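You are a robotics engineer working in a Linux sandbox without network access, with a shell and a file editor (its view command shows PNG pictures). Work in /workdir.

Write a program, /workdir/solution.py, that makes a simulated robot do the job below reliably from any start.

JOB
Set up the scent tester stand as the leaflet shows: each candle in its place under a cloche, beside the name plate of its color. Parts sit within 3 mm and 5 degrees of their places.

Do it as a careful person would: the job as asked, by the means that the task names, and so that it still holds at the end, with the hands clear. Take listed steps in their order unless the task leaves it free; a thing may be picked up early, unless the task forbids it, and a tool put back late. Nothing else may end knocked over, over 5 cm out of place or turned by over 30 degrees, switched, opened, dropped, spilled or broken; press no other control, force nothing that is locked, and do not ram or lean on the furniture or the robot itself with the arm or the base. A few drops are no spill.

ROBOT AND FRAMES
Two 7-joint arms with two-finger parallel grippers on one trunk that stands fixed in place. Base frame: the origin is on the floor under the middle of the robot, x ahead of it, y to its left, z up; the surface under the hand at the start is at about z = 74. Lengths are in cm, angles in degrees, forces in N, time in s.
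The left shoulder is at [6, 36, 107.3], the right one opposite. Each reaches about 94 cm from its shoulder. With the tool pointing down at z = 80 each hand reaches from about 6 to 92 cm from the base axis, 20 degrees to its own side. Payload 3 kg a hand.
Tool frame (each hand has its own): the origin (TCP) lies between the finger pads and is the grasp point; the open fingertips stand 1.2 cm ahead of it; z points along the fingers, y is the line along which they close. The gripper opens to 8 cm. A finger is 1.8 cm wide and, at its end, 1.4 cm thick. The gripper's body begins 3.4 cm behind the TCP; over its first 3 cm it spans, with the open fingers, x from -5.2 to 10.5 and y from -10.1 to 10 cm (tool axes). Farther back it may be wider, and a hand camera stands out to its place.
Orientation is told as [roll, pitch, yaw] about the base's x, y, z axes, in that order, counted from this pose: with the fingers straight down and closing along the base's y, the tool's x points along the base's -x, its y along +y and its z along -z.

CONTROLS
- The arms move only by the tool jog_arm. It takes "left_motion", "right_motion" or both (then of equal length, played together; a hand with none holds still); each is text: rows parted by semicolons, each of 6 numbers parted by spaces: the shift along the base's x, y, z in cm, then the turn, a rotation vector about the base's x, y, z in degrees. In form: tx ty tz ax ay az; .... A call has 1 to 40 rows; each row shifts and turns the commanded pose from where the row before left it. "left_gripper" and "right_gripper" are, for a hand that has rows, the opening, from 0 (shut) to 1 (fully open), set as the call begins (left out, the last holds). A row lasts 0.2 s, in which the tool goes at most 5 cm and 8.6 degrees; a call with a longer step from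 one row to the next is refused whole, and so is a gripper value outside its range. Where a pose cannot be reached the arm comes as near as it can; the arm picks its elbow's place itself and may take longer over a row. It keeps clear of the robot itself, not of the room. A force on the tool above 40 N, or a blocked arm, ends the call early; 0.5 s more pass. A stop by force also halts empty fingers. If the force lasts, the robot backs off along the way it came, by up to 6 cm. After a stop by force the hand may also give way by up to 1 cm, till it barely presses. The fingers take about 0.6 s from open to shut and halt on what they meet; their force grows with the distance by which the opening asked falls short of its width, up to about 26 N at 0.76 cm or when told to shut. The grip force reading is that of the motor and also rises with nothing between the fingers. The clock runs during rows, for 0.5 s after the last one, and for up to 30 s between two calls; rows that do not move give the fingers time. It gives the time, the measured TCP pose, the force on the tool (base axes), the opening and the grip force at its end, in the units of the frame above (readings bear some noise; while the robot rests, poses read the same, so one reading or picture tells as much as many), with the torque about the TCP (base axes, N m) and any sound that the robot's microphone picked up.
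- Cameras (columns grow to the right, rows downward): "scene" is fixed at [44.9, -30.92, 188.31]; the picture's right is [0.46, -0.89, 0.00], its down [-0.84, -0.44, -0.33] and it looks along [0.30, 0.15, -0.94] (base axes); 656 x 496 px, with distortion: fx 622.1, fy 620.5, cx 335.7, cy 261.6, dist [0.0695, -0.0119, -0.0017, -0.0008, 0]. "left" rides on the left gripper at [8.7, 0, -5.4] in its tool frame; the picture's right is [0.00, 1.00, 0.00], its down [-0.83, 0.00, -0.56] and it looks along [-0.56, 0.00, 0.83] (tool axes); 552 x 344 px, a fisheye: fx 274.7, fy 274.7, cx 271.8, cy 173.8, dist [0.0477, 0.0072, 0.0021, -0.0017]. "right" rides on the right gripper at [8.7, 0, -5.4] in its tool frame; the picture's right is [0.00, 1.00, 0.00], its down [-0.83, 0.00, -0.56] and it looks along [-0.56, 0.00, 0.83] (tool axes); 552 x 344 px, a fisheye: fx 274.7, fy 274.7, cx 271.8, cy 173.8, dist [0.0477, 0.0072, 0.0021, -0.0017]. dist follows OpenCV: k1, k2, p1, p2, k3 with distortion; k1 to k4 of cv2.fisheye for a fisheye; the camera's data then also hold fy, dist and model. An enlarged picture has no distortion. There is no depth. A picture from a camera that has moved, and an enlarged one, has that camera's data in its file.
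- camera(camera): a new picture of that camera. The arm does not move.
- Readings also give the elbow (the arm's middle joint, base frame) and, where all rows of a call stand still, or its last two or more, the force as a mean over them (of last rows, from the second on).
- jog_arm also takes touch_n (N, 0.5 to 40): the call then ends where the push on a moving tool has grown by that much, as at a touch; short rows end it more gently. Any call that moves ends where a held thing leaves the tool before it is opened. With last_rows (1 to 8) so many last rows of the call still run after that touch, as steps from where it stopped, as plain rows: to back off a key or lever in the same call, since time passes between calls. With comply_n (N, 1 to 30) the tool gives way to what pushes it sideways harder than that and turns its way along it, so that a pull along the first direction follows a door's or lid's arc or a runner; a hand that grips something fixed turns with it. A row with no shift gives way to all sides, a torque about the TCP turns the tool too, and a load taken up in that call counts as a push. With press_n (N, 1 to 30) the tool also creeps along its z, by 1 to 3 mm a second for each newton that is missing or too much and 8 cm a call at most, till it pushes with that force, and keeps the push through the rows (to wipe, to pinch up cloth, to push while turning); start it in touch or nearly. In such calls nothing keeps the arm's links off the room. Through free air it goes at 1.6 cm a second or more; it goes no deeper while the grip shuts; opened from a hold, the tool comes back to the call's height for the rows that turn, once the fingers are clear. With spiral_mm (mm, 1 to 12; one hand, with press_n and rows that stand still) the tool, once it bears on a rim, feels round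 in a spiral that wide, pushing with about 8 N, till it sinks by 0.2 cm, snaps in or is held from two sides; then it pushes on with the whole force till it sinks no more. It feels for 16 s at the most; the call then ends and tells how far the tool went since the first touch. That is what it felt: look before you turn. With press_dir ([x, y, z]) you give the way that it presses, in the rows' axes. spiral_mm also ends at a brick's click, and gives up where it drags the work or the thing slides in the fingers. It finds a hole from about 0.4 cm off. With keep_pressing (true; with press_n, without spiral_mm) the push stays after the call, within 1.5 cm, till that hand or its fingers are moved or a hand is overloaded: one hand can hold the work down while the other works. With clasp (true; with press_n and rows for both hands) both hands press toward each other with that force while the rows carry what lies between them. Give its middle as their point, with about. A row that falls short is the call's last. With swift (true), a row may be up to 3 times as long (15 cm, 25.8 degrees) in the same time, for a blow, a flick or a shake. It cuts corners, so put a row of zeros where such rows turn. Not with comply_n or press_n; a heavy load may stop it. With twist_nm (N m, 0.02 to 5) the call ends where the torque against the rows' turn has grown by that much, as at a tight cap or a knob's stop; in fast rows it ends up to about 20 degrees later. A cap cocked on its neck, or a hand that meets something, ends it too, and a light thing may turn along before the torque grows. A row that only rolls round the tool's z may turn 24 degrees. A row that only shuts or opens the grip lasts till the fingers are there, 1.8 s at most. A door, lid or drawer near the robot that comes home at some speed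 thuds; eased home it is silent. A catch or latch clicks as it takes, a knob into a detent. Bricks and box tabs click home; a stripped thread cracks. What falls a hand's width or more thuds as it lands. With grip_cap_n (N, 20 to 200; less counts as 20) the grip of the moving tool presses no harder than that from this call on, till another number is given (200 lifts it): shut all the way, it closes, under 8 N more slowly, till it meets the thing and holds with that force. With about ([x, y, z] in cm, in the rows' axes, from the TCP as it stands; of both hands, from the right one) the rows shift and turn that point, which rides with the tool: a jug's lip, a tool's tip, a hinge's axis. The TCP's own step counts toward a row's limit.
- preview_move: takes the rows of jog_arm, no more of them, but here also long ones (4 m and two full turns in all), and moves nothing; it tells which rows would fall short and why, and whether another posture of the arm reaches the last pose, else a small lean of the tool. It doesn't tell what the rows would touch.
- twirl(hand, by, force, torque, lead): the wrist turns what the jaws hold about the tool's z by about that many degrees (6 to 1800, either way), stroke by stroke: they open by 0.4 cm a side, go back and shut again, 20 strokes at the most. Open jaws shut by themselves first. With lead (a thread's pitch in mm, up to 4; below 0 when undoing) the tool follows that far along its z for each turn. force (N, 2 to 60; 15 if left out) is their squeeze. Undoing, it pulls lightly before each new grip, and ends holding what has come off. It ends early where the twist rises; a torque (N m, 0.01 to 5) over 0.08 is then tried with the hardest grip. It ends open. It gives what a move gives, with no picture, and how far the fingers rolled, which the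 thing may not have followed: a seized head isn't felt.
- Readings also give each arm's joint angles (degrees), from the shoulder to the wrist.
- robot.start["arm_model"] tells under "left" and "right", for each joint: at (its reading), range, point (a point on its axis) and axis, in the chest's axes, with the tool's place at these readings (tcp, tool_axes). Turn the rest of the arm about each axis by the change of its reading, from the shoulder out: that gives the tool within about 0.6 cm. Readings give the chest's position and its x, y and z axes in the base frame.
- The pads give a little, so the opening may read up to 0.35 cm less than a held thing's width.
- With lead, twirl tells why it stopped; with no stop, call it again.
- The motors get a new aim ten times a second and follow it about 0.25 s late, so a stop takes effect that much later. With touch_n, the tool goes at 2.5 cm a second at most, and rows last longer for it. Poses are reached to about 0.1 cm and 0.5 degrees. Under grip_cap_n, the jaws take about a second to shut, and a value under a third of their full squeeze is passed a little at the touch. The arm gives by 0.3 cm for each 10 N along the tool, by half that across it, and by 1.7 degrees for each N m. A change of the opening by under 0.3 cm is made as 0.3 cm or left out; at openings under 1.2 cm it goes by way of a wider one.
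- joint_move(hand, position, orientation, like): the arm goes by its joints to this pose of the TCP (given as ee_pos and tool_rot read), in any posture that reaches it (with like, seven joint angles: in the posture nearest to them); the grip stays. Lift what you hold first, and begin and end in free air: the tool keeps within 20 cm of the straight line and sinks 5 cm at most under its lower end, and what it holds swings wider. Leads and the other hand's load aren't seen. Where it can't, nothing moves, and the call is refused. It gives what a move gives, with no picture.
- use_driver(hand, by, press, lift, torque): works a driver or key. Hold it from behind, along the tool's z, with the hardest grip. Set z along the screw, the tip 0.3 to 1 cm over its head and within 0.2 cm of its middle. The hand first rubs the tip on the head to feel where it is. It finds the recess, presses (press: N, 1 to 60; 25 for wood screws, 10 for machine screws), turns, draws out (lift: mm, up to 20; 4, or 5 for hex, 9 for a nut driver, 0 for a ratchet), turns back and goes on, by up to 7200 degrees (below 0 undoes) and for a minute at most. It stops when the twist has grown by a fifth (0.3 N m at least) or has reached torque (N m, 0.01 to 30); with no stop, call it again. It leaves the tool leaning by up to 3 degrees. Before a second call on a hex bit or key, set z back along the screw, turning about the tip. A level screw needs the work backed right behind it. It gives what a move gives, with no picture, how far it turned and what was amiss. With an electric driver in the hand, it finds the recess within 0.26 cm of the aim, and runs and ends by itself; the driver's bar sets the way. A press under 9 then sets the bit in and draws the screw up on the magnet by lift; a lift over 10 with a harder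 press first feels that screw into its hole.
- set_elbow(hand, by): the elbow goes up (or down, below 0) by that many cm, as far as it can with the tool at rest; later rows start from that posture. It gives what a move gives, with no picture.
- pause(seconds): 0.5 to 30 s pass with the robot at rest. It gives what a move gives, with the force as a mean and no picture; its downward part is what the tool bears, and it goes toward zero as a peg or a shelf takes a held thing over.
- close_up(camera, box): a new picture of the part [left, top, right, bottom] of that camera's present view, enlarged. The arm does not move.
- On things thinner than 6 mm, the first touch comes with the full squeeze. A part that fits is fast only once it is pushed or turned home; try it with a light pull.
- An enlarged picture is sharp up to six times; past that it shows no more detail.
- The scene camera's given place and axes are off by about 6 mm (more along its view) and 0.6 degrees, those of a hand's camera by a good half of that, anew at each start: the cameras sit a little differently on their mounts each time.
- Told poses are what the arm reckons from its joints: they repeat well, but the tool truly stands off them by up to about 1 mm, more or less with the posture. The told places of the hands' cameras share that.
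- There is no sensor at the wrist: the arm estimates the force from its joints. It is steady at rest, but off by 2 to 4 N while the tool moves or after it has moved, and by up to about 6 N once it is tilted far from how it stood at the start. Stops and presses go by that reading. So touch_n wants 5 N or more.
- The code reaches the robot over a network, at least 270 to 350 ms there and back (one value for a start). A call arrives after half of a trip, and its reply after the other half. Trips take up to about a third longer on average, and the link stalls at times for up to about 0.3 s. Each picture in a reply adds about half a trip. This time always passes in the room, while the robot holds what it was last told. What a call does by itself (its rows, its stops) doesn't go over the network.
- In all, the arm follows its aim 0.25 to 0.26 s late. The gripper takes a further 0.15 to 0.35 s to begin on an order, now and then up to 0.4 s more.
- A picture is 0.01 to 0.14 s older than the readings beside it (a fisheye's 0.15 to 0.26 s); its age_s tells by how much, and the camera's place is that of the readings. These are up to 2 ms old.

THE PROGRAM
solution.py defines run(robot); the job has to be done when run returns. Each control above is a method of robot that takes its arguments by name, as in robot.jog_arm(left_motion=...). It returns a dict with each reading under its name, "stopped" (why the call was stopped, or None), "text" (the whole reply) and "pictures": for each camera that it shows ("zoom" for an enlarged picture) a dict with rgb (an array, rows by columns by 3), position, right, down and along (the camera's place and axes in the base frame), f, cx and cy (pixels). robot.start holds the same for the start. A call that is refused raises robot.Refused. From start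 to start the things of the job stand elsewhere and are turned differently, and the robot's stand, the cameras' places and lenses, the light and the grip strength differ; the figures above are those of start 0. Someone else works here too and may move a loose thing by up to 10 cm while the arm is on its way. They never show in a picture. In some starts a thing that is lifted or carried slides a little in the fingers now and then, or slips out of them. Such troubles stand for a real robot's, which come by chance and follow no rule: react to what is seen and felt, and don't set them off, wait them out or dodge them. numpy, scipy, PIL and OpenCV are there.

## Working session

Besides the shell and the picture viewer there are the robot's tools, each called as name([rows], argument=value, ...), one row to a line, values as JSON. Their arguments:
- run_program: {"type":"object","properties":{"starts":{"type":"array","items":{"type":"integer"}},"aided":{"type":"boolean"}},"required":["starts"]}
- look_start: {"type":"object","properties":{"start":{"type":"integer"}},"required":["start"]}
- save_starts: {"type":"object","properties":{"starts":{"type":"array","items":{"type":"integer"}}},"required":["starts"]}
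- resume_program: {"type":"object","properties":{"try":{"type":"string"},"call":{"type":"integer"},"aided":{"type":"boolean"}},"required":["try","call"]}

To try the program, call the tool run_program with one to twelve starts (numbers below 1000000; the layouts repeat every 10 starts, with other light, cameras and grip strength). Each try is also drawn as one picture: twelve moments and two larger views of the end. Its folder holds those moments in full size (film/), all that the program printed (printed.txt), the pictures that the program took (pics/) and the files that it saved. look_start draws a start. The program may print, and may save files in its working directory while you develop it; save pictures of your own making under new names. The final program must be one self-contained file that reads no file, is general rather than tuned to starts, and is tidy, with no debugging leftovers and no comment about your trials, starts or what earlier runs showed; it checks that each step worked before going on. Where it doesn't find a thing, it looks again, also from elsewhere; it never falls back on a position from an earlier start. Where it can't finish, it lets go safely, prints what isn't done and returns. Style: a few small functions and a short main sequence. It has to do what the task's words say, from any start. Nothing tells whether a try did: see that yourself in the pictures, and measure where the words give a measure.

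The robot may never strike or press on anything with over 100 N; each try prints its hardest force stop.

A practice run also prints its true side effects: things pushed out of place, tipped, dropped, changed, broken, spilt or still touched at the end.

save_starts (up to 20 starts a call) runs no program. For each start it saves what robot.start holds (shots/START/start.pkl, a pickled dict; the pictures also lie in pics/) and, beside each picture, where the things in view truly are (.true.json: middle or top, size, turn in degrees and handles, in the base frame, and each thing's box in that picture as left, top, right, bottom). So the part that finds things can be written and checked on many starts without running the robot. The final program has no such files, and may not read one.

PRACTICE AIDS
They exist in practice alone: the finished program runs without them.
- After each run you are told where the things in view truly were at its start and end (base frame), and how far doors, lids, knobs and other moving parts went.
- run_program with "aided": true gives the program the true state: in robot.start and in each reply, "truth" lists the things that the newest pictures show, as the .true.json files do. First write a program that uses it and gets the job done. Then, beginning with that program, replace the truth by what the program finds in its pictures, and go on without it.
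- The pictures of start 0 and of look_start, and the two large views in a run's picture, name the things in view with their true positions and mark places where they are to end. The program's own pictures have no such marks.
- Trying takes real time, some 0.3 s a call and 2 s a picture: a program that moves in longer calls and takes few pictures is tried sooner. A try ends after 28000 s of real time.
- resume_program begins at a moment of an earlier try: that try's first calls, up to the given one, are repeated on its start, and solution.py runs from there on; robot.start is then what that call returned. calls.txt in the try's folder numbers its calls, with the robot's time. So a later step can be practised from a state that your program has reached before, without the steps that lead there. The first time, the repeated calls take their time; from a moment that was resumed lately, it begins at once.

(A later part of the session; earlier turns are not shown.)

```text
  0.05]), array([ 0.29,  0.  ,  0.07,  0.1 , -0.15, -0.  ])]
add tier [76.53 25.58 73.97  0.11 -0.07  2.76] [np.float64(0.76), np.float64(0.74)] nv=16 dT=[ 0.03  0.18 -0.03] dyaw=-0.2 tilt=0
add tier [75.25 41.06 73.97  0.01  0.   28.98] [np.float64(0.74), np.float64(0.47)] nv=16 dT=[-0.05  0.16 -0.03] dyaw=-0.0 tilt=0
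add green candle [ 62.67  14.93  73.92   0.    -0.01 -89.93] [np.float64(0.53), np.float64(0.26)] nv=16 dT=[-0.03  0.03 -0.08] dyaw=0.0 tilt=0
add purple candle [ 73.49  15.48  73.89  -0.03  -0.02 -90.51] [np.float64(0.52), np.float64(0.21)] nv=16 dT=[ 0.09  0.08 -0.11] dyaw=0.0 tilt=0
add pink candle [ 56.48   7.86  73.91  -0.02   0.01 -90.31] [np.float64(0.52), np.float64(0.26)] nv=16 dT=[-0.02  0.06 -0.09] dyaw=0.0 tilt=0
add yellow candle [ 72.13   9.56  73.93   0.03   0.1  -90.39] [np.float64(0.59), np.float64(0.31)] nv=16 dT=[ 0.03  0.16 -0.07] dyaw=0.0 tilt=0
add header [ 90.52  -8.98  74.54  -0.07  -0.32 -90.34] [np.float64(0.56), np.float64(0.51)] nv=16 dT=[-0.37  0.03 -0.06] dyaw=-0.3 tilt=0
add side [ 75.42 -44.16  74.43  -0.09   0.1  -89.84] [np.float64(0.52), np.float64(0.52)] nv=16 dT=[ 0.03  0.12 -0.07] dyaw=0.2 tilt=0
add side [ 75.53 -50.63  74.42   0.26  -0.02 -89.7 ] [np.float64(0.53), np.float64(0.31)] nv=16 dT=[ 0.09  0.08 -0.08] dyaw=0.3 tilt=0
add green plate [ 84.3   10.38  74.49  -0.14  -0.08 -89.81] [np.float64(0.46), np.float64(0.31)] nv=16 dT=[-0.2  -0.12 -0.11] dyaw=0.2 tilt=0
add purple plate [ 79.46  10.74  74.53   0.4    0.19 -90.17] [np.float64(0.5), np.float64(0.34)] nv=16 dT=[ 0.15  0.24 -0.07] dyaw=-0.2 tilt=0
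add pink plate [ 84.72  17.49  74.49   0.11   0.24 -91.28] [np.float64(0.44), np.float64(0.24)] nv=16
add yellow plate [ 79.21  17.15  74.49   0.1   -0.08 -91.07] [np.float64(0.45), np.float64(0.24)] nv=16 dT=[-0.09  0.06 -0.11] dyaw=-1.1 tilt=0
add cup [ 91.54 -36.52  73.96   0.01  -0.02 -90.12] [np.float64(0.55), np.float64(0.3)] nv=16
add cloche [ 59.06 -25.23  73.92   0.05   0.02 -90.48] [np.float64(0.52), np.float64(0.41)] nv=16 dT=[ 0.06 -0.03 -0.03] dyaw=0.0 tilt=0
add cloche [ 61.88 -37.39  73.92   0.06  -0.02 -90.69] [np.float64(0.41), np.float64(0.47)] nv=16 dT=[ 0.17  0.01 -0.03] dyaw=0.0 tilt=0
add cloche [ 82.43 -36.87  73.94  -0.02   0.01 -90.45] [np.float64(0.47), np.float64(0.43)] nv=16 dT=[-4.06 -7.97 -0.01] dyaw=0.0 tilt=0
add cloche [ 86.68 -28.87  73.93  -0.     0.04 -89.21] [np.float64(0.43), np.float64(0.25)] nv=16 dT=[ 0.18  0.03 -0.02] dyaw=0.0 tilt=0
checkpoints [35] cpu=103

start 103: the program ran to its end; ended at 83 s after 35 calls; force stops 0; side effects: none; picture: runs/013_start103/film.png
truly, at the start (base frame, cm): walnut stand base middle [72.8, -15.4, 74.8], turned -90.0 degrees; stepped side middle [75.4, -49.3, 83.5], turned -90.0 degrees; stepped side middle [75.4, -55.7, 83.5], turned -90.0 degrees; tester tier middle [77.4, 21.7, 74.6], turned 1.0 degrees; tester tier middle [78.0, 37.5, 74.6], turned 9.0 degrees; header board middle [90.9, -14.0, 76.9], turned -90.0 degrees; purple tester candle middle [74.3, 11.9, 75.2], turned -135.0 degrees; glass cloche middle [66.1, -34.2, 77.2], turned 90.0 degrees; purple name plate middle [79.3, 5.5, 76.6], turned -90.0 degrees; green tester candle middle [60.8, 9.1, 75.2], turned -2.0 degrees; glass cloche middle [61.5, -44.9, 77.2], turned 96.0 degrees; green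 name plate middle [84.5, 5.5, 76.6], turned -90.0 degrees; yellow tester candle middle [71.2, 2.6, 75.2], turned -112.0 degrees; glass cloche middle [83.1, -35.6, 77.2], turned -99.0 degrees; yellow name plate middle [79.3, 12.1, 76.6], turned -90.0 degrees; pink tester candle middle [60.4, 2.3, 75.2], turned 175.0 degrees
truly, at the end (base frame, cm): walnut stand base middle [72.8, -15.4, 74.8], turned -90.0 degrees; stepped side middle [75.4, -49.3, 83.5], turned -90.0 degrees; stepped side middle [75.4, -55.7, 83.5], turned -90.0 degrees; tester tier middle [77.4, 21.7, 74.6], turned 1.0 degrees; tester tier middle [78.0, 37.5, 74.6], turned 9.0 degrees; header board middle [90.9, -14.0, 76.9], turned -90.0 degrees; purple tester candle middle [74.3, 11.9, 75.2], turned -135.0 degrees; glass cloche middle [66.1, -34.2, 77.2], turned 90.0 degrees; purple name plate middle [79.3, 5.5, 76.6], turned -90.0 degrees; green tester candle middle [60.8, 9.1, 75.2], turned -2.0 degrees; glass cloche middle [61.5, -44.9, 77.2], turned 96.0 degrees; green name plate middle [84.5, 5.5, 76.6], turned -90.0 degrees; yellow tester candle middle [71.2, 2.6, 75.2], turned -112.0 degrees; glass cloche middle [83.1, -35.6, 77.2], turned -99.0 degrees; yellow name plate middle [79.3, 12.1, 76.6], turned -90.0 degrees; pink tester candle middle [60.4, 2.3, 75.2], turned 175.0 degrees
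 , -0.02]), array([ 0.26, -0.02, -0.39,  0.05,  0.4 ,  0.09])]
add tier [77.38 21.74 73.89  0.06 -0.04  0.79] [np.float64(0.8), np.float64(0.73)] nv=16 dT=[-0.02  0.04 -0.11] dyaw=-0.2 tilt=0
add tier [77.98 37.58 73.87  0.05 -0.04  9.24] [np.float64(0.73), np.float64(0.44)] nv=16 dT=[-0.02  0.08 -0.13] dyaw=0.2 tilt=0
add green candle [ 60.79   9.01  73.86   0.01   0.03 -89.98] [np.float64(0.58), np.float64(0.28)] nv=16 dT=[-0.01 -0.1  -0.14] dyaw=0.0 tilt=0
add purple candle [ 74.38  11.95  73.83  -0.01   0.   -90.2 ] [np.float64(0.53), np.float64(0.31)] nv=16 dT=[ 0.08  0.05 -0.17] dyaw=0.0 tilt=0
add pink candle [ 60.4    2.35  73.89  -0.     0.03 -89.79] [np.float64(0.59), np.float64(0.29)] nv=16 dT=[-0.    0.05 -0.11] dyaw=0.0 tilt=0
add yellow candle [ 71.23   2.65  73.84   0.02   0.06 -90.66] [np.float64(0.63), np.float64(0.32)] nv=16 dT=[ 0.03  0.04 -0.16] dyaw=0.0 tilt=0
add header [ 90.97 -13.98  74.42   0.08   0.08 -89.98] [np.float64(0.56), np.float64(0.53)] nv=16 dT=[ 0.07  0.02 -0.18] dyaw=0.0 tilt=0
add side [ 75.3  -49.17  74.36  -0.41   0.27 -90.04] [np.float64(0.6), np.float64(0.57)] nv=16 dT=[-0.03  0.09 -0.14] dyaw=-0.0 tilt=0
add side [ 75.4  -55.7   74.35   0.02  -0.25 -89.92] [np.float64(0.58), np.float64(0.22)] nv=16 dT=[-0.    0.04 -0.15] dyaw=0.1 tilt=0
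add green plate [ 84.27   5.31  74.45   0.03  -0.09 -91.24] [np.float64(0.5), np.float64(0.33)] nv=16 dT=[-0.24 -0.19 -0.15] dyaw=-1.2 tilt=0
add purple plate [ 79.45   5.72  74.43   0.3    0.05 -90.32] [np.float64(0.54), np.float64(0.26)] nv=16 dT=[ 0.14  0.22 -0.17] dyaw=-0.3 tilt=0
add pink plate [ 84.61  12.26  74.47   0.06   0.1  -90.86] [np.float64(0.48), np.float64(0.21)] nv=16
add yellow plate [ 79.35  12.24  74.44  -0.02   0.   -91.04] [np.float64(0.51), np.float64(0.21)] nv=16 dT=[ 0.06  0.14 -0.16] dyaw=-1.0 tilt=0
add cup [ 92.6  -35.21  73.87   0.02  -0.02 -90.02] [np.float64(0.6), np.float64(0.33)] nv=16
add cloche [ 66.14 -34.33  73.83  -0.04  -0.04 -90.15] [np.float64(0.55), np.float64(0.51)] nv=16 dT=[ 0.04 -0.13 -0.12] dyaw=0.0 tilt=0
add cloche [ 61.5  -44.94  73.86   0.03  -0.01 -89.9 ] [np.float64(0.51), np.float64(0.51)] nv=16 dT=[ 0.   -0.04 -0.09] dyaw=0.0 tilt=0
add cloche [ 73.53 -36.99  73.83   0.04   0.05 -90.67] [np.float64(0.51), np.float64(0.49)] nv=16 dT=[ 7.42 -2.8  -0.12] dyaw=0.0 tilt=0
add cloche [ 83.22 -35.64  73.85  -0.03   0.03 -90.59] [np.float64(0.49), np.float64(0.17)] nv=16 dT=[ 0.12 -0.04 -0.1 ] dyaw=0.0 tilt=0
checkpoints [35] cpu=103

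start 104: the program ran to its end; ended at 88 s after 35 calls; force stops 0; side effects: none; picture: runs/013_start104/film.png
truly, at the start (base frame, cm): walnut stand base middle [74.7, -14.0, 74.8], turned -90.0 degrees; stepped side middle [75.4, -49.3, 83.5], turned -90.0 degrees; stepped side middle [75.4, -55.7, 83.5], turned -90.0 degrees; tester tier middle [76.3, 22.3, 74.6], turned 4.0 degrees; tester tier middle [70.9, 32.8, 74.6], turned -3.0 degrees; header board middle [90.9, -14.0, 76.9], turned -90.0 degrees; purple tester candle middle [71.9, 13.0, 75.2], turned -96.0 degrees; glass cloche middle [64.1, -35.6, 77.2], turned -95.0 degrees; purple name plate middle [79.3, 5.5, 76.6], turned -90.0 degrees; green tester candle middle [62.5, 12.2, 75.2], turned -55.0 degrees; glass cloche middle [62.5, -43.3, 77.2], turned -19.0 degrees; green name plate middle [84.5, 5.5, 76.6], turned -90.0 degrees; yellow tester candle middle [69.4, 4.5, 75.2], turned -74.0 degrees; glass cloche middle [74.3, -33.3, 77.2], turned -88.0 degrees; yellow name plate middle [79.3, 12.1, 76.6], turned -90.0 degrees; pink tester candle middle [60.9, 4.5, 75.2], turned -161.0 degrees
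truly, at the end (base frame, cm): walnut stand base middle [74.7, -14.0, 74.8], turned -90.0 degrees; stepped side middle [75.4, -49.3, 83.5], turned -90.0 degrees; stepped side middle [75.4, -55.7, 83.5], turned -90.0 degrees; tester tier middle [76.3, 22.3, 74.6], turned 4.0 degrees; tester tier middle [70.9, 32.8, 74.6], turned -3.0 degrees; header board middle [90.9, -14.0, 76.9], turned -90.0 degrees; purple tester candle middle [71.9, 13.0, 75.2], turned -96.0 degrees; glass cloche middle [64.1, -35.6, 77.2], turned -95.0 degrees; purple name plate middle [79.3, 5.5, 76.6], turned -90.0 degrees; green tester candle middle [62.5, 12.2, 75.2], turned -55.0 degrees; glass cloche middle [62.5, -43.3, 77.2], turned -19.0 degrees; green name plate middle [84.5, 5.5, 76.6], turned -90.0 degrees; yellow tester candle middle [69.4, 4.5, 75.2], turned -74.0 degrees; glass cloche middle [74.3, -33.3, 77.2], turned -88.0 degrees; yellow name plate middle [79.3, 12.1, 76.6], turned -90.0 degrees; pink tester candle middle [60.9, 4.5, 75.2], turned -161.0 degrees
, -0.18,  0.13]), array([ 0.05, -0.13, -0.72, -0.01, -0.34,  0.06])]
add tier [76.38 22.31 74.02  0.12 -0.1   3.59] [np.float64(0.74), np.float64(0.67)] nv=16 dT=[0.08 0.01 0.02] dyaw=-0.4 tilt=0
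add tier [71.01 32.82 74.    0.11 -0.11 -2.97] [np.float64(0.67), np.float64(0.41)] nv=16 dT=[0.11 0.02 0.  ] dyaw=0.0 tilt=0
add green candle [ 62.58  12.15  73.97   0.01   0.03 -90.06] [np.float64(0.52), np.float64(0.26)] nv=16 dT=[ 0.08 -0.05 -0.03] dyaw=0.0 tilt=0
add purple candle [ 71.94  13.01  73.94  -0.06  -0.02 -90.39] [np.float64(0.5), np.float64(0.23)] nv=16 dT=[ 0.05  0.01 -0.06] dyaw=0.0 tilt=0
add pink candle [ 60.98   4.58  73.98  -0.02   0.04 -89.78] [np.float64(0.53), np.float64(0.25)] nv=16 dT=[ 0.08  0.08 -0.02] dyaw=0.0 tilt=0
add yellow candle [ 69.51   4.52  73.98   0.     0.09 -90.55] [np.float64(0.58), np.float64(0.28)] nv=16 dT=[ 0.11  0.02 -0.02] dyaw=0.0 tilt=0
add header [ 91.07 -14.05  74.49  -0.11   0.14 -90.09] [np.float64(0.49), np.float64(0.42)] nv=16 dT=[ 0.17 -0.05 -0.11] dyaw=-0.1 tilt=0
add side [ 75.36 -49.3   74.47   0.     0.34 -90.01] [np.float64(0.49), np.float64(0.48)] nv=16 dT=[-0.04 -0.05 -0.03] dyaw=-0.0 tilt=0
add side [ 75.52 -55.84  74.44   0.3   -0.21 -89.86] [np.float64(0.48), np.float64(0.21)] nv=16 dT=[ 0.07 -0.11 -0.06] dyaw=0.1 tilt=0
add green plate [ 84.35   5.28  74.58  -0.02  -0.1  -90.25] [np.float64(0.45), np.float64(0.19)] nv=16 dT=[-0.15 -0.22 -0.02] dyaw=-0.3 tilt=0
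add purple plate [ 79.51   5.67  74.53   0.34   0.18 -90.12] [np.float64(0.49), np.float64(0.35)] nv=16 dT=[ 0.2   0.17 -0.07] dyaw=-0.1 tilt=0
add pink plate [ 84.66  12.25  74.55   0.09   0.14 -90.78] [np.float64(0.38), np.float64(0.26)] nv=16
add yellow plate [ 79.79  12.48  74.56   0.12   0.05 -90.82] [np.float64(0.47), np.float64(0.39)] nv=16 dT=[ 0.48  0.37 -0.04] dyaw=-0.8 tilt=0
add cup [ 58.86 -27.4   73.98   0.    -0.03 -89.82] [np.float64(0.44), np.float64(0.24)] nv=16
add cloche [ 64.16 -35.75  73.95  -0.01   0.02 -91.59] [np.float64(0.46), np.float64(0.4)] nv=16 dT=[ 0.06 -0.15  0.  ] dyaw=0.0 tilt=0
add cloche [ 74.39 -33.42  73.97   0.03   0.02 -89.7 ] [np.float64(0.4), np.float64(0.44)] nv=16 dT=[ 0.09 -0.12  0.02] dyaw=0.0 tilt=0
add cloche [ 75.63 -41.1   73.96  -0.03   0.01 -89.75] [np.float64(0.4), np.float64(0.45)] nv=16 dT=[ 1.33 -7.8   0.01] dyaw=0.0 tilt=0
add cloche [ 62.65 -43.38  73.97   0.03   0.   -90.16] [np.float64(0.4), np.float64(0.25)] nv=16 dT=[ 0.14 -0.08  0.02] dyaw=0.0 tilt=0
checkpoints [35] cpu=104

start 105: the program ran to its end; ended at 87 s after 35 calls; force stops 0; side effects: none; picture: runs/013_start105/film.png
truly, at the start (base frame, cm): walnut stand base middle [74.7, -9.0, 74.8], turned -90.0 degrees; stepped side middle [75.4, -44.3, 83.5], turned -90.0 degrees; stepped side middle [75.4, -50.7, 83.5], turned -90.0 degrees; tester tier middle [76.9, 25.6, 74.6], turned 4.0 degrees; tester tier middle [73.1, 40.1, 74.6], turned -171.0 degrees; header board middle [90.9, -9.0, 76.9], turned -90.0 degrees; purple tester candle middle [72.3, 16.6, 75.2], turned -81.0 degrees; glass cloche middle [64.0, -28.8, 77.2], turned -178.0 degrees; purple name plate middle [79.3, 10.5, 76.6], turned -90.0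 degrees; green tester candle middle [61.5, 17.3, 75.2], turned -78.0 degrees; glass cloche middle [61.0, -41.0, 77.2], turned 119.0 degrees; green name plate middle [84.5, 10.5, 76.6], turned -90.0 degrees; yellow tester candle middle [70.9, 8.6, 75.2], turned -88.0 degrees; glass cloche middle [73.1, -28.0, 77.2], turned 40.0 degrees; yellow name plate middle [79.3, 17.1, 76.6], turned -90.0 degrees; pink tester candle middle [62.9, 10.2, 75.2], turned -36.0 degrees
truly, at the end (base frame, cm): walnut stand base middle [74.7, -9.0, 74.8], turned -90.0 degrees; stepped side middle [75.4, -44.3, 83.5], turned -90.0 degrees; stepped side middle [75.4, -50.7, 83.5], turned -90.0 degrees; tester tier middle [76.9, 25.6, 74.6], turned 4.0 degrees; tester tier middle [73.1, 40.1, 74.6], turned -171.0 degrees; header board middle [90.9, -9.0, 76.9], turned -90.0 degrees; purple tester candle middle [72.3, 16.6, 75.2], turned -81.0 degrees; glass cloche middle [64.0, -28.8, 77.2], turned -178.0 degrees; purple name plate middle [79.3, 10.5, 76.6], turned -90.0 degrees; green tester candle middle [61.5, 17.3, 75.2], turned -78.0 degrees; glass cloche middle [61.0, -41.0, 77.2], turned 119.0 degrees; green name plate middle [84.5, 10.5, 76.6], turned -90.0 degrees; yellow tester candle middle [70.9, 8.6, 75.2], turned -88.0 degrees; glass cloche middle [73.1, -28.0, 77.2], turned 40.0 degrees; yellow name plate middle [79.3, 17.1, 76.6], turned -90.0 degrees; pink tester candle middle [62.9, 10.2, 75.2], turned -36.0 degrees
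rray([ 0.04, -0.12, -0.17, -0.39,  0.12, -0.05]), array([ 0.21, -0.14, -0.15, -0.1 , -0.19, -0.36])]
add tier [76.88 25.63 73.92  0.09 -0.01  4.29] [np.float64(0.79), np.float64(0.71)] nv=16 dT=[-0.02  0.03 -0.08] dyaw=0.3 tilt=0
add tier [73.02 40.03 73.91  0.    0.02  8.55] [np.float64(0.71), np.float64(0.46)] nv=16 dT=[-0.08 -0.07 -0.09] dyaw=-0.5 tilt=0
add green candle [ 61.42  17.21  73.89   0.     0.01 -89.94] [np.float64(0.55), np.float64(0.21)] nv=16 dT=[-0.08 -0.09 -0.11] dyaw=0.0 tilt=0
add purple candle [ 72.22  16.52  73.86  -0.05  -0.06 -90.61] [np.float64(0.56), np.float64(0.24)] nv=16 dT=[-0.08 -0.08 -0.14] dyaw=0.0 tilt=0
add pink candle [ 62.87  10.27  73.91  -0.01   0.01 -90.02] [np.float64(0.55), np.float64(0.27)] nv=16 dT=[-0.03  0.07 -0.09] dyaw=0.0 tilt=0
add yellow candle [ 70.84   8.53  73.88   0.     0.08 -90.57] [np.float64(0.61), np.float64(0.33)] nv=16 dT=[-0.06 -0.07 -0.12] dyaw=0.0 tilt=0
add header [ 90.36  -9.29  74.55   0.29   0.02 -90.17] [np.float64(0.57), np.float64(0.49)] nv=16 dT=[-0.56 -0.29 -0.05] dyaw=-0.2 tilt=0
add side [ 75.26 -44.27  74.36  -0.18   0.2  -89.96] [np.float64(0.52), np.float64(0.56)] nv=16 dT=[-0.12 -0.   -0.14] dyaw=0.0 tilt=0
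add side [ 75.29 -50.76  74.38   0.11  -0.02 -89.81] [np.float64(0.57), np.float64(0.31)] nv=16 dT=[-0.13 -0.06 -0.12] dyaw=0.2 tilt=0
add green plate [ 84.23  10.26  74.48  -0.17  -0.03 -90.15] [np.float64(0.5), np.float64(0.26)] nv=16 dT=[-0.26 -0.24 -0.12] dyaw=-0.2 tilt=0
add purple plate [ 79.46  10.65  74.49   0.39   0.24 -89.88] [np.float64(0.5), np.float64(0.29)] nv=16 dT=[ 0.14  0.14 -0.11] dyaw=0.1 tilt=0
add pink plate [ 84.57  17.27  74.46   0.06   0.19 -89.55] [np.float64(0.45), np.float64(0.27)] nv=16
add yellow plate [ 79.65  17.42  74.46   0.16   0.04 -91.43] [np.float64(0.47), np.float64(0.25)] nv=16 dT=[ 0.34  0.32 -0.14] dyaw=-1.4 tilt=0
add cup [ 93.62 -30.16  73.92   0.02  -0.   -89.94] [np.float64(0.58), np.float64(0.22)] nv=16
add cloche [ 63.9  -29.    73.88  -0.02  -0.   -90.43] [np.float64(0.53), np.float64(0.49)] nv=16 dT=[-0.09 -0.19 -0.07] dyaw=0.0 tilt=0
add cloche [ 73.07 -28.08  73.88  -0.03  -0.01 -89.47] [np.float64(0.49), np.float64(0.41)] nv=16 dT=[-0.03 -0.08 -0.07] dyaw=0.0 tilt=0
add cloche [ 85.54 -37.53  73.87  -0.03  -0.03 -90.33] [np.float64(0.41), np.float64(0.47)] nv=16
add cloche [ 61.   -40.96  73.88   0.02   0.09 -90.66] [np.float64(0.41), np.float64(0.26)] nv=16 dT=[-0.    0.04 -0.07] dyaw=0.0 tilt=0
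checkpoints [35] cpu=104

start 106: the program ran to its end; ended at 89 s after 35 calls; force stops 0; side effects: none; picture: runs/013_start106/film.png
truly, at the start (base frame, cm): walnut stand base middle [74.7, -9.0, 74.8], turned -90.0 degrees; stepped side middle [75.4, -44.3, 83.5], turned -90.0 degrees; stepped side middle [75.4, -50.7, 83.5], turned -90.0 degrees; tester tier middle [81.1, 28.5, 74.6], turned -2.0 degrees; tester tier middle [82.2, 44.5, 74.6], turned 153.0 degrees; header board middle [90.9, -9.0, 76.9], turned -90.0 degrees; purple tester candle middle [70.7, 17.4, 75.2], turned 72.0 degrees; glass cloche middle [59.1, -23.8, 77.2], turned -102.0 degrees; purple name plate middle [79.3, 10.5, 76.6], turned -90.0 degrees; green tester candle middle [61.3, 19.2, 75.2], turned -44.0 degrees; glass cloche middle [66.9, -35.4, 77.2], turned -83.0 degrees; green name plate middle [84.5, 10.5, 76.6], turned -90.0 degrees; yellow tester candle middle [65.4, 8.9, 75.2], turned 177.0 degrees; glass cloche middle [78.2, -27.5, 77.2], turned 176.0 degrees; yellow name plate middle [79.3, 17.1, 76.6], turned -90.0 degrees; pink tester candle middle [59.4, 1.1, 75.2], turned 32.0 degrees
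truly, at the end (base frame, cm): walnut stand base middle [74.7, -9.0, 74.8], turned -90.0 degrees; stepped side middle [75.4, -44.3, 83.5], turned -90.0 degrees; stepped side middle [75.4, -50.7, 83.5], turned -90.0 degrees; tester tier middle [81.1, 28.5, 74.6], turned -2.0 degrees; tester tier middle [82.2, 44.5, 74.6], turned 153.0 degrees; header board middle [90.9, -9.0, 76.9], turned -90.0 degrees; purple tester candle middle [70.7, 17.4, 75.2], turned 72.0 degrees; glass cloche middle [59.1, -23.8, 77.2], turned -102.0 degrees; purple name plate middle [79.3, 10.5, 76.6], turned -90.0 degrees; green tester candle middle [61.3, 19.2, 75.2], turned -44.0 degrees; glass cloche middle [66.9, -35.4, 77.2], turned -83.0 degrees; green name plate middle [84.5, 10.5, 76.6], turned -90.0 degrees; yellow tester candle middle [65.4, 8.9, 75.2], turned 177.0 degrees; glass cloche middle [78.2, -27.5, 77.2], turned 176.0 degrees; yellow name plate middle [79.3, 17.1, 76.6], turned -90.0 degrees; pink tester candle middle [59.4, 1.1, 75.2], turned 32.0 degrees
 -0.13]), array([ 0.25, -0.05,  0.11, -0.12,  0.31, -0.32])]
add tier [81.06 28.53 73.97  0.05 -0.07 -1.66] [np.float64(0.79), np.float64(0.7)] nv=16 dT=[-0.04  0.03 -0.03] dyaw=0.3 tilt=0
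add tier [ 82.16  44.59  73.96   0.04  -0.07 -27.37] [np.float64(0.7), np.float64(0.43)] nv=16 dT=[-0.04  0.09 -0.04] dyaw=-0.4 tilt=0
add green candle [ 61.17  19.16  73.93   0.03   0.01 -89.96] [np.float64(0.56), np.float64(0.26)] nv=16 dT=[-0.13 -0.04 -0.07] dyaw=0.0 tilt=0
add purple candle [ 70.63  17.42  73.91  -0.04  -0.06 -90.37] [np.float64(0.55), np.float64(0.31)] nv=16 dT=[-0.06  0.03 -0.09] dyaw=0.0 tilt=0
add pink candle [ 59.39   1.08  73.91  -0.02  -0.   -90.15] [np.float64(0.59), np.float64(0.3)] nv=16 dT=[-0.01 -0.02 -0.09] dyaw=0.0 tilt=0
add yellow candle [ 65.3    9.02  73.93  -0.01   0.04 -90.1 ] [np.float64(0.6), np.float64(0.3)] nv=16 dT=[-0.1   0.12 -0.07] dyaw=0.0 tilt=0
add header [ 90.42  -9.21  74.61   0.51   0.11 -90.07] [np.float64(0.58), np.float64(0.5)] nv=16 dT=[-0.5  -0.21  0.01] dyaw=-0.1 tilt=0
add side [ 75.31 -44.25  74.42  -0.2    0.05 -89.97] [np.float64(0.53), np.float64(0.56)] nv=16 dT=[-0.06  0.04 -0.08] dyaw=0.0 tilt=0
add side [ 75.35 -50.71  74.44   0.11  -0.04 -89.94] [np.float64(0.57), np.float64(0.3)] nv=16 dT=[-0.06 -0.   -0.06] dyaw=0.1 tilt=0
add green plate [ 84.26  10.34  74.52  -0.15  -0.06 -90.4 ] [np.float64(0.49), np.float64(0.23)] nv=16 dT=[-0.24 -0.16 -0.08] dyaw=-0.4 tilt=0
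add purple plate [ 79.41  10.7   74.53   0.37   0.26 -90.28] [np.float64(0.52), np.float64(0.33)] nv=16 dT=[ 0.1   0.19 -0.08] dyaw=-0.3 tilt=0
add pink plate [ 84.76  17.46  74.53   0.4    0.27 -90.27] [np.float64(0.43), np.float64(0.36)] nv=16
add yellow plate [ 79.37  17.2   74.53   0.11   0.01 -90.  ] [np.float64(0.46), np.float64(0.42)] nv=16 dT=[ 0.07  0.1  -0.07] dyaw=-0.0 tilt=0
add cup [ 88.48 -32.26  73.98   0.03   0.01 -89.59] [np.float64(0.55), np.float64(0.33)] nv=16
add cloche [ 58.99 -23.84  73.94   0.03  -0.   -90.37] [np.float64(0.6), np.float64(0.56)] nv=16 dT=[-0.11 -0.04 -0.01] dyaw=0.0 tilt=0
add cloche [ 66.92 -35.45  73.93   0.02   0.05 -90.99] [np.float64(0.56), np.float64(0.46)] nv=16 dT=[ 0.02 -0.05 -0.02] dyaw=0.0 tilt=0
add cloche [ 78.21 -27.58  73.93  -0.05   0.03 -90.57] [np.float64(0.46), np.float64(0.52)] nv=16 dT=[ 0.02 -0.08 -0.02] dyaw=0.0 tilt=0
add cloche [ 78.49 -36.78  73.94  -0.06   0.01 -89.42] [np.float64(0.52), np.float64(0.29)] nv=16 dT=[ 0.3  -9.28 -0.01] dyaw=0.0 tilt=0
checkpoints [35] cpu=103

start 107: the program ran to its end; ended at 88 s after 35 calls; force stops 0; side effects: none; picture: runs/013_start107/film.png
truly, at the start (base frame, cm): walnut stand base middle [74.7, -19.0, 74.8], turned -90.0 degrees; stepped side middle [75.4, -54.3, 83.5], turned -90.0 degrees; stepped side middle [75.4, -60.7, 83.5], turned -90.0 degrees; tester tier middle [74.4, 15.2, 74.6], turned 0.0 degrees; tester tier middle [74.6, 32.4, 74.6], turned -146.0 degrees; header board middle [90.9, -19.0, 76.9], turned -90.0 degrees; purple tester candle middle [64.8, 8.3, 75.2], turned -91.0 degrees; glass cloche middle [60.0, -38.5, 77.2], turned 99.0 degrees; purple name plate middle [79.3, 0.5, 76.6], turned -90.0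 degrees; green tester candle middle [59.3, 6.4, 75.2], turned 176.0 degrees; glass cloche middle [59.9, -48.6, 77.2], turned -177.0 degrees; green name plate middle [84.5, 0.5, 76.6], turned -90.0 degrees; yellow tester candle middle [74.5, 3.7, 75.2], turned -107.0 degrees; glass cloche middle [81.7, -38.1, 77.2], turned -95.0 degrees; yellow name plate middle [79.3, 7.1, 76.6], turned -90.0 degrees; pink tester candle middle [62.2, -0.6, 75.2], turned -39.0 degrees
truly, at the end (base frame, cm): walnut stand base middle [74.7, -19.0, 74.8], turned -90.0 degrees; stepped side middle [75.4, -54.3, 83.5], turned -90.0 degrees; stepped side middle [75.4, -60.7, 83.5], turned -90.0 degrees; tester tier middle [74.4, 15.2, 74.6], turned 0.0 degrees; tester tier middle [74.6, 32.4, 74.6], turned -146.0 degrees; header board middle [90.9, -19.0, 76.9], turned -90.0 degrees; purple tester candle middle [64.8, 8.3, 75.2], turned -91.0 degrees; glass cloche middle [60.0, -38.5, 77.2], turned 99.0 degrees; purple name plate middle [79.3, 0.5, 76.6], turned -90.0 degrees; green tester candle middle [59.3, 6.4, 75.2], turned 176.0 degrees; glass cloche middle [59.9, -48.6, 77.2], turned -177.0 degrees; green name plate middle [84.5, 0.5, 76.6], turned -90.0 degrees; yellow tester candle middle [74.5, 3.7, 75.2], turned -107.0 degrees; glass cloche middle [81.7, -38.1, 77.2], turned -95.0 degrees; yellow name plate middle [79.3, 7.1, 76.6], turned -90.0 degrees; pink tester candle middle [62.2, -0.6, 75.2], turned -39.0 degrees
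,  0.24]), array([ 0.13,  0.18,  0.55,  0.25, -0.18,  0.32])]
add tier [74.35 15.16 73.92  0.05 -0.1   0.02] [np.float64(0.74), np.float64(0.73)] nv=16 dT=[-0.05 -0.04 -0.08] dyaw=0.0 tilt=0
add tier [74.53 32.4  73.91 -0.01 -0.05 33.74] [np.float64(0.73), np.float64(0.47)] nv=16 dT=[-0.07  0.   -0.09] dyaw=-0.3 tilt=0
add green candle [ 59.2    6.32  73.89   0.     0.03 -90.24] [np.float64(0.53), np.float64(0.26)] nv=16 dT=[-0.1  -0.08 -0.11] dyaw=0.0 tilt=0
add purple candle [ 64.73   8.29  73.9    0.02   0.02 -89.92] [np.float64(0.53), np.float64(0.27)] nv=16 dT=[-0.07 -0.01 -0.1 ] dyaw=0.0 tilt=0
add pink candle [ 62.19  -0.61  73.9   -0.04   0.03 -90.  ] [np.float64(0.59), np.float64(0.26)] nv=16 dT=[-0.01 -0.01 -0.1 ] dyaw=0.0 tilt=0
add yellow candle [ 74.55   3.71  73.87   0.07   0.06 -90.25] [np.float64(0.61), np.float64(0.31)] nv=16 dT=[ 0.05  0.01 -0.13] dyaw=0.0 tilt=0
add header [ 91.05 -19.06  74.48   0.29  -0.04 -90.12] [np.float64(0.57), np.float64(0.46)] nv=16 dT=[ 0.13 -0.06 -0.12] dyaw=-0.1 tilt=0
add side [ 75.33 -54.34  74.4    0.02  -0.06 -89.85] [np.float64(0.62), np.float64(0.57)] nv=16 dT=[-0.07 -0.03 -0.1 ] dyaw=0.1 tilt=0
add side [ 75.39 -60.73  74.38   0.09   0.23 -89.89] [np.float64(0.58), np.float64(0.29)] nv=16 dT=[-0.02 -0.06 -0.12] dyaw=0.1 tilt=0
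add green plate [ 84.3    0.24  74.46  -0.22  -0.07 -89.88] [np.float64(0.49), np.float64(0.24)] nv=16 dT=[-0.19 -0.26 -0.14] dyaw=0.1 tilt=0
add purple plate [ 79.42   0.59  74.44   0.35   0.2  -90.44] [np.float64(0.54), np.float64(0.24)] nv=16 dT=[ 0.1   0.08 -0.16] dyaw=-0.4 tilt=0
add pink plate [ 84.61   7.24  74.46   0.03   0.16 -90.62] [np.float64(0.47), np.float64(0.2)] nv=16
add yellow plate [ 79.03   6.97  74.42  -0.05  -0.13 -90.77] [np.float64(0.48), np.float64(0.24)] nv=16 dT=[-0.27 -0.13 -0.18] dyaw=-0.8 tilt=0
add cup [ 78.64 -44.95  73.91   0.03   0.   -90.06] [np.float64(0.57), np.float64(0.3)] nv=16
add cloche [ 60.01 -38.54  73.89   0.03   0.04 -90.68] [np.float64(0.38), np.float64(0.53)] nv=16 dT=[ 0.01 -0.04 -0.06] dyaw=0.0 tilt=0
add cloche [ 71.38 -46.18  73.9    0.03  -0.01 -90.34] [np.float64(0.38), np.float64(0.53)] nv=16 dT=[11.48  2.42 -0.05] dyaw=0.0 tilt=0
add cloche [ 81.85 -38.24  73.89  -0.03   0.05 -91.08] [np.float64(0.38), np.float64(0.52)] nv=16 dT=[ 0.15 -0.14 -0.06] dyaw=0.0 tilt=0
add cloche [ 59.95 -48.73  73.87   0.02   0.   -91.14] [np.float64(0.38), np.float64(0.12)] nv=16 dT=[ 0.05 -0.13 -0.08] dyaw=0.0 tilt=0
checkpoints [35] cpu=103

start 108: the program ran to its end; ended at 86 s after 35 calls; force stops 0; side effects: none; picture: runs/013_start108/film.png
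truly, at the start (base frame, cm): walnut stand base middle [70.2, -17.6, 74.8], turned 174.0 degrees; stepped side middle [75.4, -54.3, 83.5], turned -90.0 degrees; stepped side middle [75.4, -60.7, 83.5], turned -90.0 degrees; tester tier middle [74.7, 16.3, 74.6], turned 1.0 degrees; tester tier middle [83.4, 29.9, 74.6], turned -171.0 degrees; header board middle [90.9, -19.0, 76.9], turned -90.0 degrees; purple tester candle middle [73.0, 8.3, 75.2], turned -179.0 degrees; glass cloche middle [62.3, -39.9, 77.2], turned 6.0 degrees; purple name plate middle [79.3, 0.5, 76.6], turned -90.0 degrees; green tester candle middle [65.5, 3.2, 75.2], turned -115.0 degrees; glass cloche middle [61.4, -55.8, 77.2], turned 116.0 degrees; green name plate middle [84.5, 0.5, 76.6], turned -90.0 degrees; yellow tester candle middle [72.3, -0.2, 75.2], turned -95.0 degrees; glass cloche middle [81.5, -37.2, 77.2], turned -87.0 degrees; yellow name plate middle [79.3, 7.1, 76.6], turned -90.0 degrees; pink tester candle middle [59.0, 1.0, 75.2], turned -104.0 degrees
truly, at the end (base frame, cm): walnut stand base middle [70.2, -17.6, 74.8], turned 174.0 degrees; stepped side middle [75.4, -54.3, 83.5], turned -90.0 degrees; stepped side middle [75.4, -60.7, 83.5], turned -90.0 degrees; tester tier middle [74.7, 16.3, 74.6], turned 1.0 degrees; tester tier middle [83.4, 29.9, 74.6], turned -171.0 degrees; header board middle [90.9, -19.0, 76.9], turned -90.0 degrees; purple tester candle middle [73.0, 8.3, 75.2], turned -179.0 degrees; glass cloche middle [62.3, -39.9, 77.2], turned 6.0 degrees; purple name plate middle [79.3, 0.5, 76.6], turned -90.0 degrees; green tester candle middle [65.5, 3.2, 75.2], turned -115.0 degrees; glass cloche middle [61.4, -55.8, 77.2], turned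 116.0 degrees; green name plate middle [84.5, 0.5, 76.6], turned -90.0 degrees; yellow tester candle middle [72.3, -0.2, 75.2], turned -95.0 degrees; glass cloche middle [81.5, -37.2, 77.2], turned -87.0 degrees; yellow name plate middle [79.3, 7.1, 76.6], turned -90.0 degrees; pink tester candle middle [59.0, 1.0, 75.2], turned -104.0 degrees
.25, -0.36]), array([ 0.15,  0.06, -0.07,  0.01,  0.02, -0.35])]
add tier [74.57 16.46 73.89  0.04 -0.06  1.02] [np.float64(0.75), np.float64(0.78)] nv=16 dT=[-0.13  0.16 -0.11] dyaw=0.0 tilt=0
add tier [83.25 30.13 73.89  0.02  0.    8.68] [np.float64(0.78), np.float64(0.46)] nv=16 dT=[-0.15  0.23 -0.11] dyaw=-0.3 tilt=0
add green candle [ 65.45   3.36  73.85   0.04   0.07 -90.09] [np.float64(0.55), np.float64(0.26)] nv=16 dT=[-0.05  0.16 -0.15] dyaw=0.0 tilt=0
add purple candle [ 72.99   8.6   73.82  -0.02   0.02 -89.87] [np.float64(0.51), np.float64(0.3)] nv=16 dT=[-0.01  0.3  -0.18] dyaw=0.0 tilt=0
add pink candle [ 58.93   1.2   73.9   -0.     0.04 -90.03] [np.float64(0.55), np.float64(0.32)] nv=16 dT=[-0.07  0.2  -0.1 ] dyaw=0.0 tilt=0
add yellow candle [ 72.36  -0.01  73.84   0.02   0.06 -90.42] [np.float64(0.61), np.float64(0.33)] nv=16 dT=[ 0.06  0.19 -0.16] dyaw=0.0 tilt=0
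add header [ 90.65 -18.73  74.41  -0.56   0.2  -89.86] [np.float64(0.46), np.float64(0.38)] nv=16 dT=[-0.23  0.26 -0.19] dyaw=0.1 tilt=0
add side [ 75.43 -54.17  74.32   0.01  -0.07 -89.76] [np.float64(0.51), np.float64(0.48)] nv=16 dT=[ 0.03  0.14 -0.18] dyaw=0.2 tilt=0
add side [ 75.42 -60.55  74.35   0.14   0.12 -89.88] [np.float64(0.49), np.float64(0.33)] nv=16 dT=[ 0.    0.13 -0.15] dyaw=0.1 tilt=0
add green plate [ 84.29   0.48  74.45   0.01  -0.02 -89.45] [np.float64(0.49), np.float64(0.3)] nv=16 dT=[-0.21 -0.02 -0.15] dyaw=0.5 tilt=0
add purple plate [ 79.52   0.89  74.42   0.74   0.15 -89.87] [np.float64(0.51), np.float64(0.36)] nv=16 dT=[ 0.19  0.39 -0.18] dyaw=0.1 tilt=0
add pink plate [ 84.61   7.49  74.44   0.1    0.11 -89.78] [np.float64(0.45), np.float64(0.19)] nv=16
add yellow plate [ 79.48   7.56  74.42   0.21   0.07 -89.94] [np.float64(0.48), np.float64(0.27)] nv=16 dT=[ 0.17  0.46 -0.18] dyaw=0.1 tilt=0
add cup [ 72.35 -68.97  73.89  -0.01   0.   -89.87] [np.float64(0.41), np.float64(0.23)] nv=16
add cloche [ 62.39 -39.81  73.83   0.05   0.04 -91.5 ] [np.float64(0.47), np.float64(0.46)] nv=16 dT=[ 0.09  0.08 -0.12] dyaw=0.0 tilt=0
add cloche [ 81.69 -37.18  73.84   0.     0.07 -89.89] [np.float64(0.46), np.float64(0.51)] nv=16 dT=[ 0.19  0.02 -0.11] dyaw=0.0 tilt=0
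add cloche [ 71.4  -43.21  73.85   0.09  -0.02 -90.33] [np.float64(0.46), np.float64(0.39)] nv=16 dT=[ 9.09 -3.3  -0.1 ] dyaw=0.0 tilt=0
add cloche [ 61.51 -55.68  73.83   0.05   0.01 -90.46] [np.float64(0.39), np.float64(0.13)] nv=16 dT=[ 0.11  0.12 -0.12] dyaw=0.0 tilt=0
checkpoints [35] cpu=104

start 109: the program ran to its end; ended at 86 s after 35 calls; force stops 0; side effects: none; picture: runs/013_start109/film.png
truly, at the start (base frame, cm): walnut stand base middle [75.6, -14.5, 74.8], turned -88.0 degrees; stepped side middle [75.4, -49.3, 83.5], turned -90.0 degrees; stepped side middle [75.4, -55.7, 83.5], turned -90.0 degrees; tester tier middle [74.4, 20.2, 74.6], turned 0.0 degrees; tester tier middle [73.4, 32.5, 74.6], turned -175.0 degrees; header board middle [90.9, -14.0, 76.9], turned -90.0 degrees; purple tester candle middle [66.8, 12.5, 75.2], turned -75.0 degrees; glass cloche middle [59.5, -30.0, 77.2], turned 178.0 degrees; purple name plate middle [79.3, 5.5, 76.6], turned -90.0 degrees; green tester candle middle [60.5, 13.0, 75.2], turned -163.0 degrees; glass cloche middle [61.6, -38.9, 77.2], turned 79.0 degrees; green name plate middle [84.5, 5.5, 76.6], turned -90.0 degrees; yellow tester candle middle [65.0, 6.2, 75.2], turned -101.0 degrees; glass cloche middle [75.1, -34.7, 77.2], turned -75.0 degrees; yellow name plate middle [79.3, 12.1, 76.6], turned -90.0 degrees; pink tester candle middle [71.3, 6.0, 75.2], turned -67.0 degrees
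truly, at the end (base frame, cm): walnut stand base middle [75.6, -14.5, 74.8], turned -88.0 degrees; stepped side middle [75.4, -49.3, 83.5], turned -90.0 degrees; stepped side middle [75.4, -55.7, 83.5], turned -90.0 degrees; tester tier middle [74.4, 20.2, 74.6], turned 0.0 degrees; tester tier middle [73.4, 32.5, 74.6], turned -175.0 degrees; header board middle [90.9, -14.0, 76.9], turned -90.0 degrees; purple tester candle middle [66.8, 12.5, 75.2], turned -75.0 degrees; glass cloche middle [59.5, -30.0, 77.2], turned 178.0 degrees; purple name plate middle [79.3, 5.5, 76.6], turned -90.0 degrees; green tester candle middle [60.5, 13.0, 75.2], turned -163.0 degrees; glass cloche middle [61.6, -38.9, 77.2], turned 79.0 degrees; green name plate middle [84.5, 5.5, 76.6], turned -90.0 degrees; yellow tester candle middle [65.0, 6.2, 75.2], turned -101.0 degrees; glass cloche middle [75.1, -34.7, 77.2], turned -75.0 degrees; yellow name plate middle [79.3, 12.1, 76.6], turned -90.0 degrees; pink tester candle middle [71.3, 6.0, 75.2], turned -67.0 degrees
,  0.11]), array([-0.17, -0.27,  0.61,  0.11, -0.03,  0.02])]
add tier [74.45 20.16 73.93  0.08 -0.09 -0.08] [np.float64(0.74), np.float64(0.72)] nv=16 dT=[ 0.05 -0.04 -0.07] dyaw=-0.1 tilt=0
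add tier [73.42 32.5  73.93  0.1  -0.08  5.38] [np.float64(0.72), np.float64(0.46)] nv=16 dT=[ 0.02  0.   -0.07] dyaw=0.4 tilt=0
add green candle [ 60.46  13.02  73.93   0.03  -0.01 -89.98] [np.float64(0.51), np.float64(0.23)] nv=16 dT=[-0.04  0.02 -0.07] dyaw=0.0 tilt=0
add purple candle [ 66.81  12.37  73.89   0.02   0.03 -90.09] [np.float64(0.54), np.float64(0.28)] nv=16 dT=[ 0.01 -0.13 -0.11] dyaw=0.0 tilt=0
add pink candle [ 71.35   5.91  73.88  -0.02   0.04 -90.08] [np.float64(0.56), np.float64(0.25)] nv=16 dT=[ 0.05 -0.09 -0.12] dyaw=0.0 tilt=0
add yellow candle [ 65.     6.13  73.92   0.01   0.04 -90.01] [np.float64(0.57), np.float64(0.33)] nv=16 dT=[-0.01 -0.07 -0.08] dyaw=0.0 tilt=0
add header [ 91.06 -14.1   74.47   0.19  -0.07 -90.15] [np.float64(0.57), np.float64(0.46)] nv=16 dT=[ 0.16 -0.1  -0.13] dyaw=-0.1 tilt=0
add side [ 75.38 -49.37  74.4   -0.08  -0.04 -90.04] [np.float64(0.55), np.float64(0.55)] nv=16 dT=[-0.01 -0.07 -0.1 ] dyaw=-0.0 tilt=0
add side [ 75.44 -55.86  74.38   0.13  -0.31 -89.99] [np.float64(0.56), np.float64(0.25)] nv=16 dT=[ 0.02 -0.11 -0.12] dyaw=0.0 tilt=0
add green plate [ 84.35   5.22  74.48   0.06  -0.03 -90.28] [np.float64(0.49), np.float64(0.22)] nv=16 dT=[-0.15 -0.27 -0.12] dyaw=-0.3 tilt=0
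add purple plate [ 79.5    5.61  74.49   0.59   0.22 -90.16] [np.float64(0.51), np.float64(0.3)] nv=16 dT=[ 0.18  0.1  -0.11] dyaw=-0.2 tilt=0
add pink plate [ 84.75  12.32  74.46   0.23   0.29 -90.23] [np.float64(0.42), np.float64(0.18)] nv=16
add yellow plate [ 79.8   12.49  74.5    0.05   0.02 -90.47] [np.float64(0.47), np.float64(0.34)] nv=16 dT=[ 0.5   0.39 -0.1 ] dyaw=-0.5 tilt=0
add cup [ 85.95 -37.16  73.93  -0.01  -0.01 -89.89] [np.float64(0.53), np.float64(0.27)] nv=16
add cloche [ 59.5  -30.18  73.88   0.02   0.   -90.57] [np.float64(0.5), np.float64(0.48)] nv=16 dT=[ 0.   -0.18 -0.07] dyaw=0.0 tilt=0
add cloche [ 75.22 -34.84  73.89   0.02  -0.02 -90.02] [np.float64(0.48), np.float64(0.46)] nv=16 dT=[ 0.12 -0.14 -0.06] dyaw=0.0 tilt=0
add cloche [ 61.73 -38.98  73.89   0.07   0.01 -90.28] [np.float64(0.46), np.float64(0.5)] nv=16 dT=[ 0.12 -0.08 -0.06] dyaw=0.0 tilt=0
add cloche [ 73.39 -43.02  73.9   -0.01   0.02 -89.47] [np.float64(0.5), np.float64(0.16)] nv=16 dT=[-1.7  -8.32 -0.05] dyaw=0.0 tilt=0
checkpoints [35] cpu=102
```

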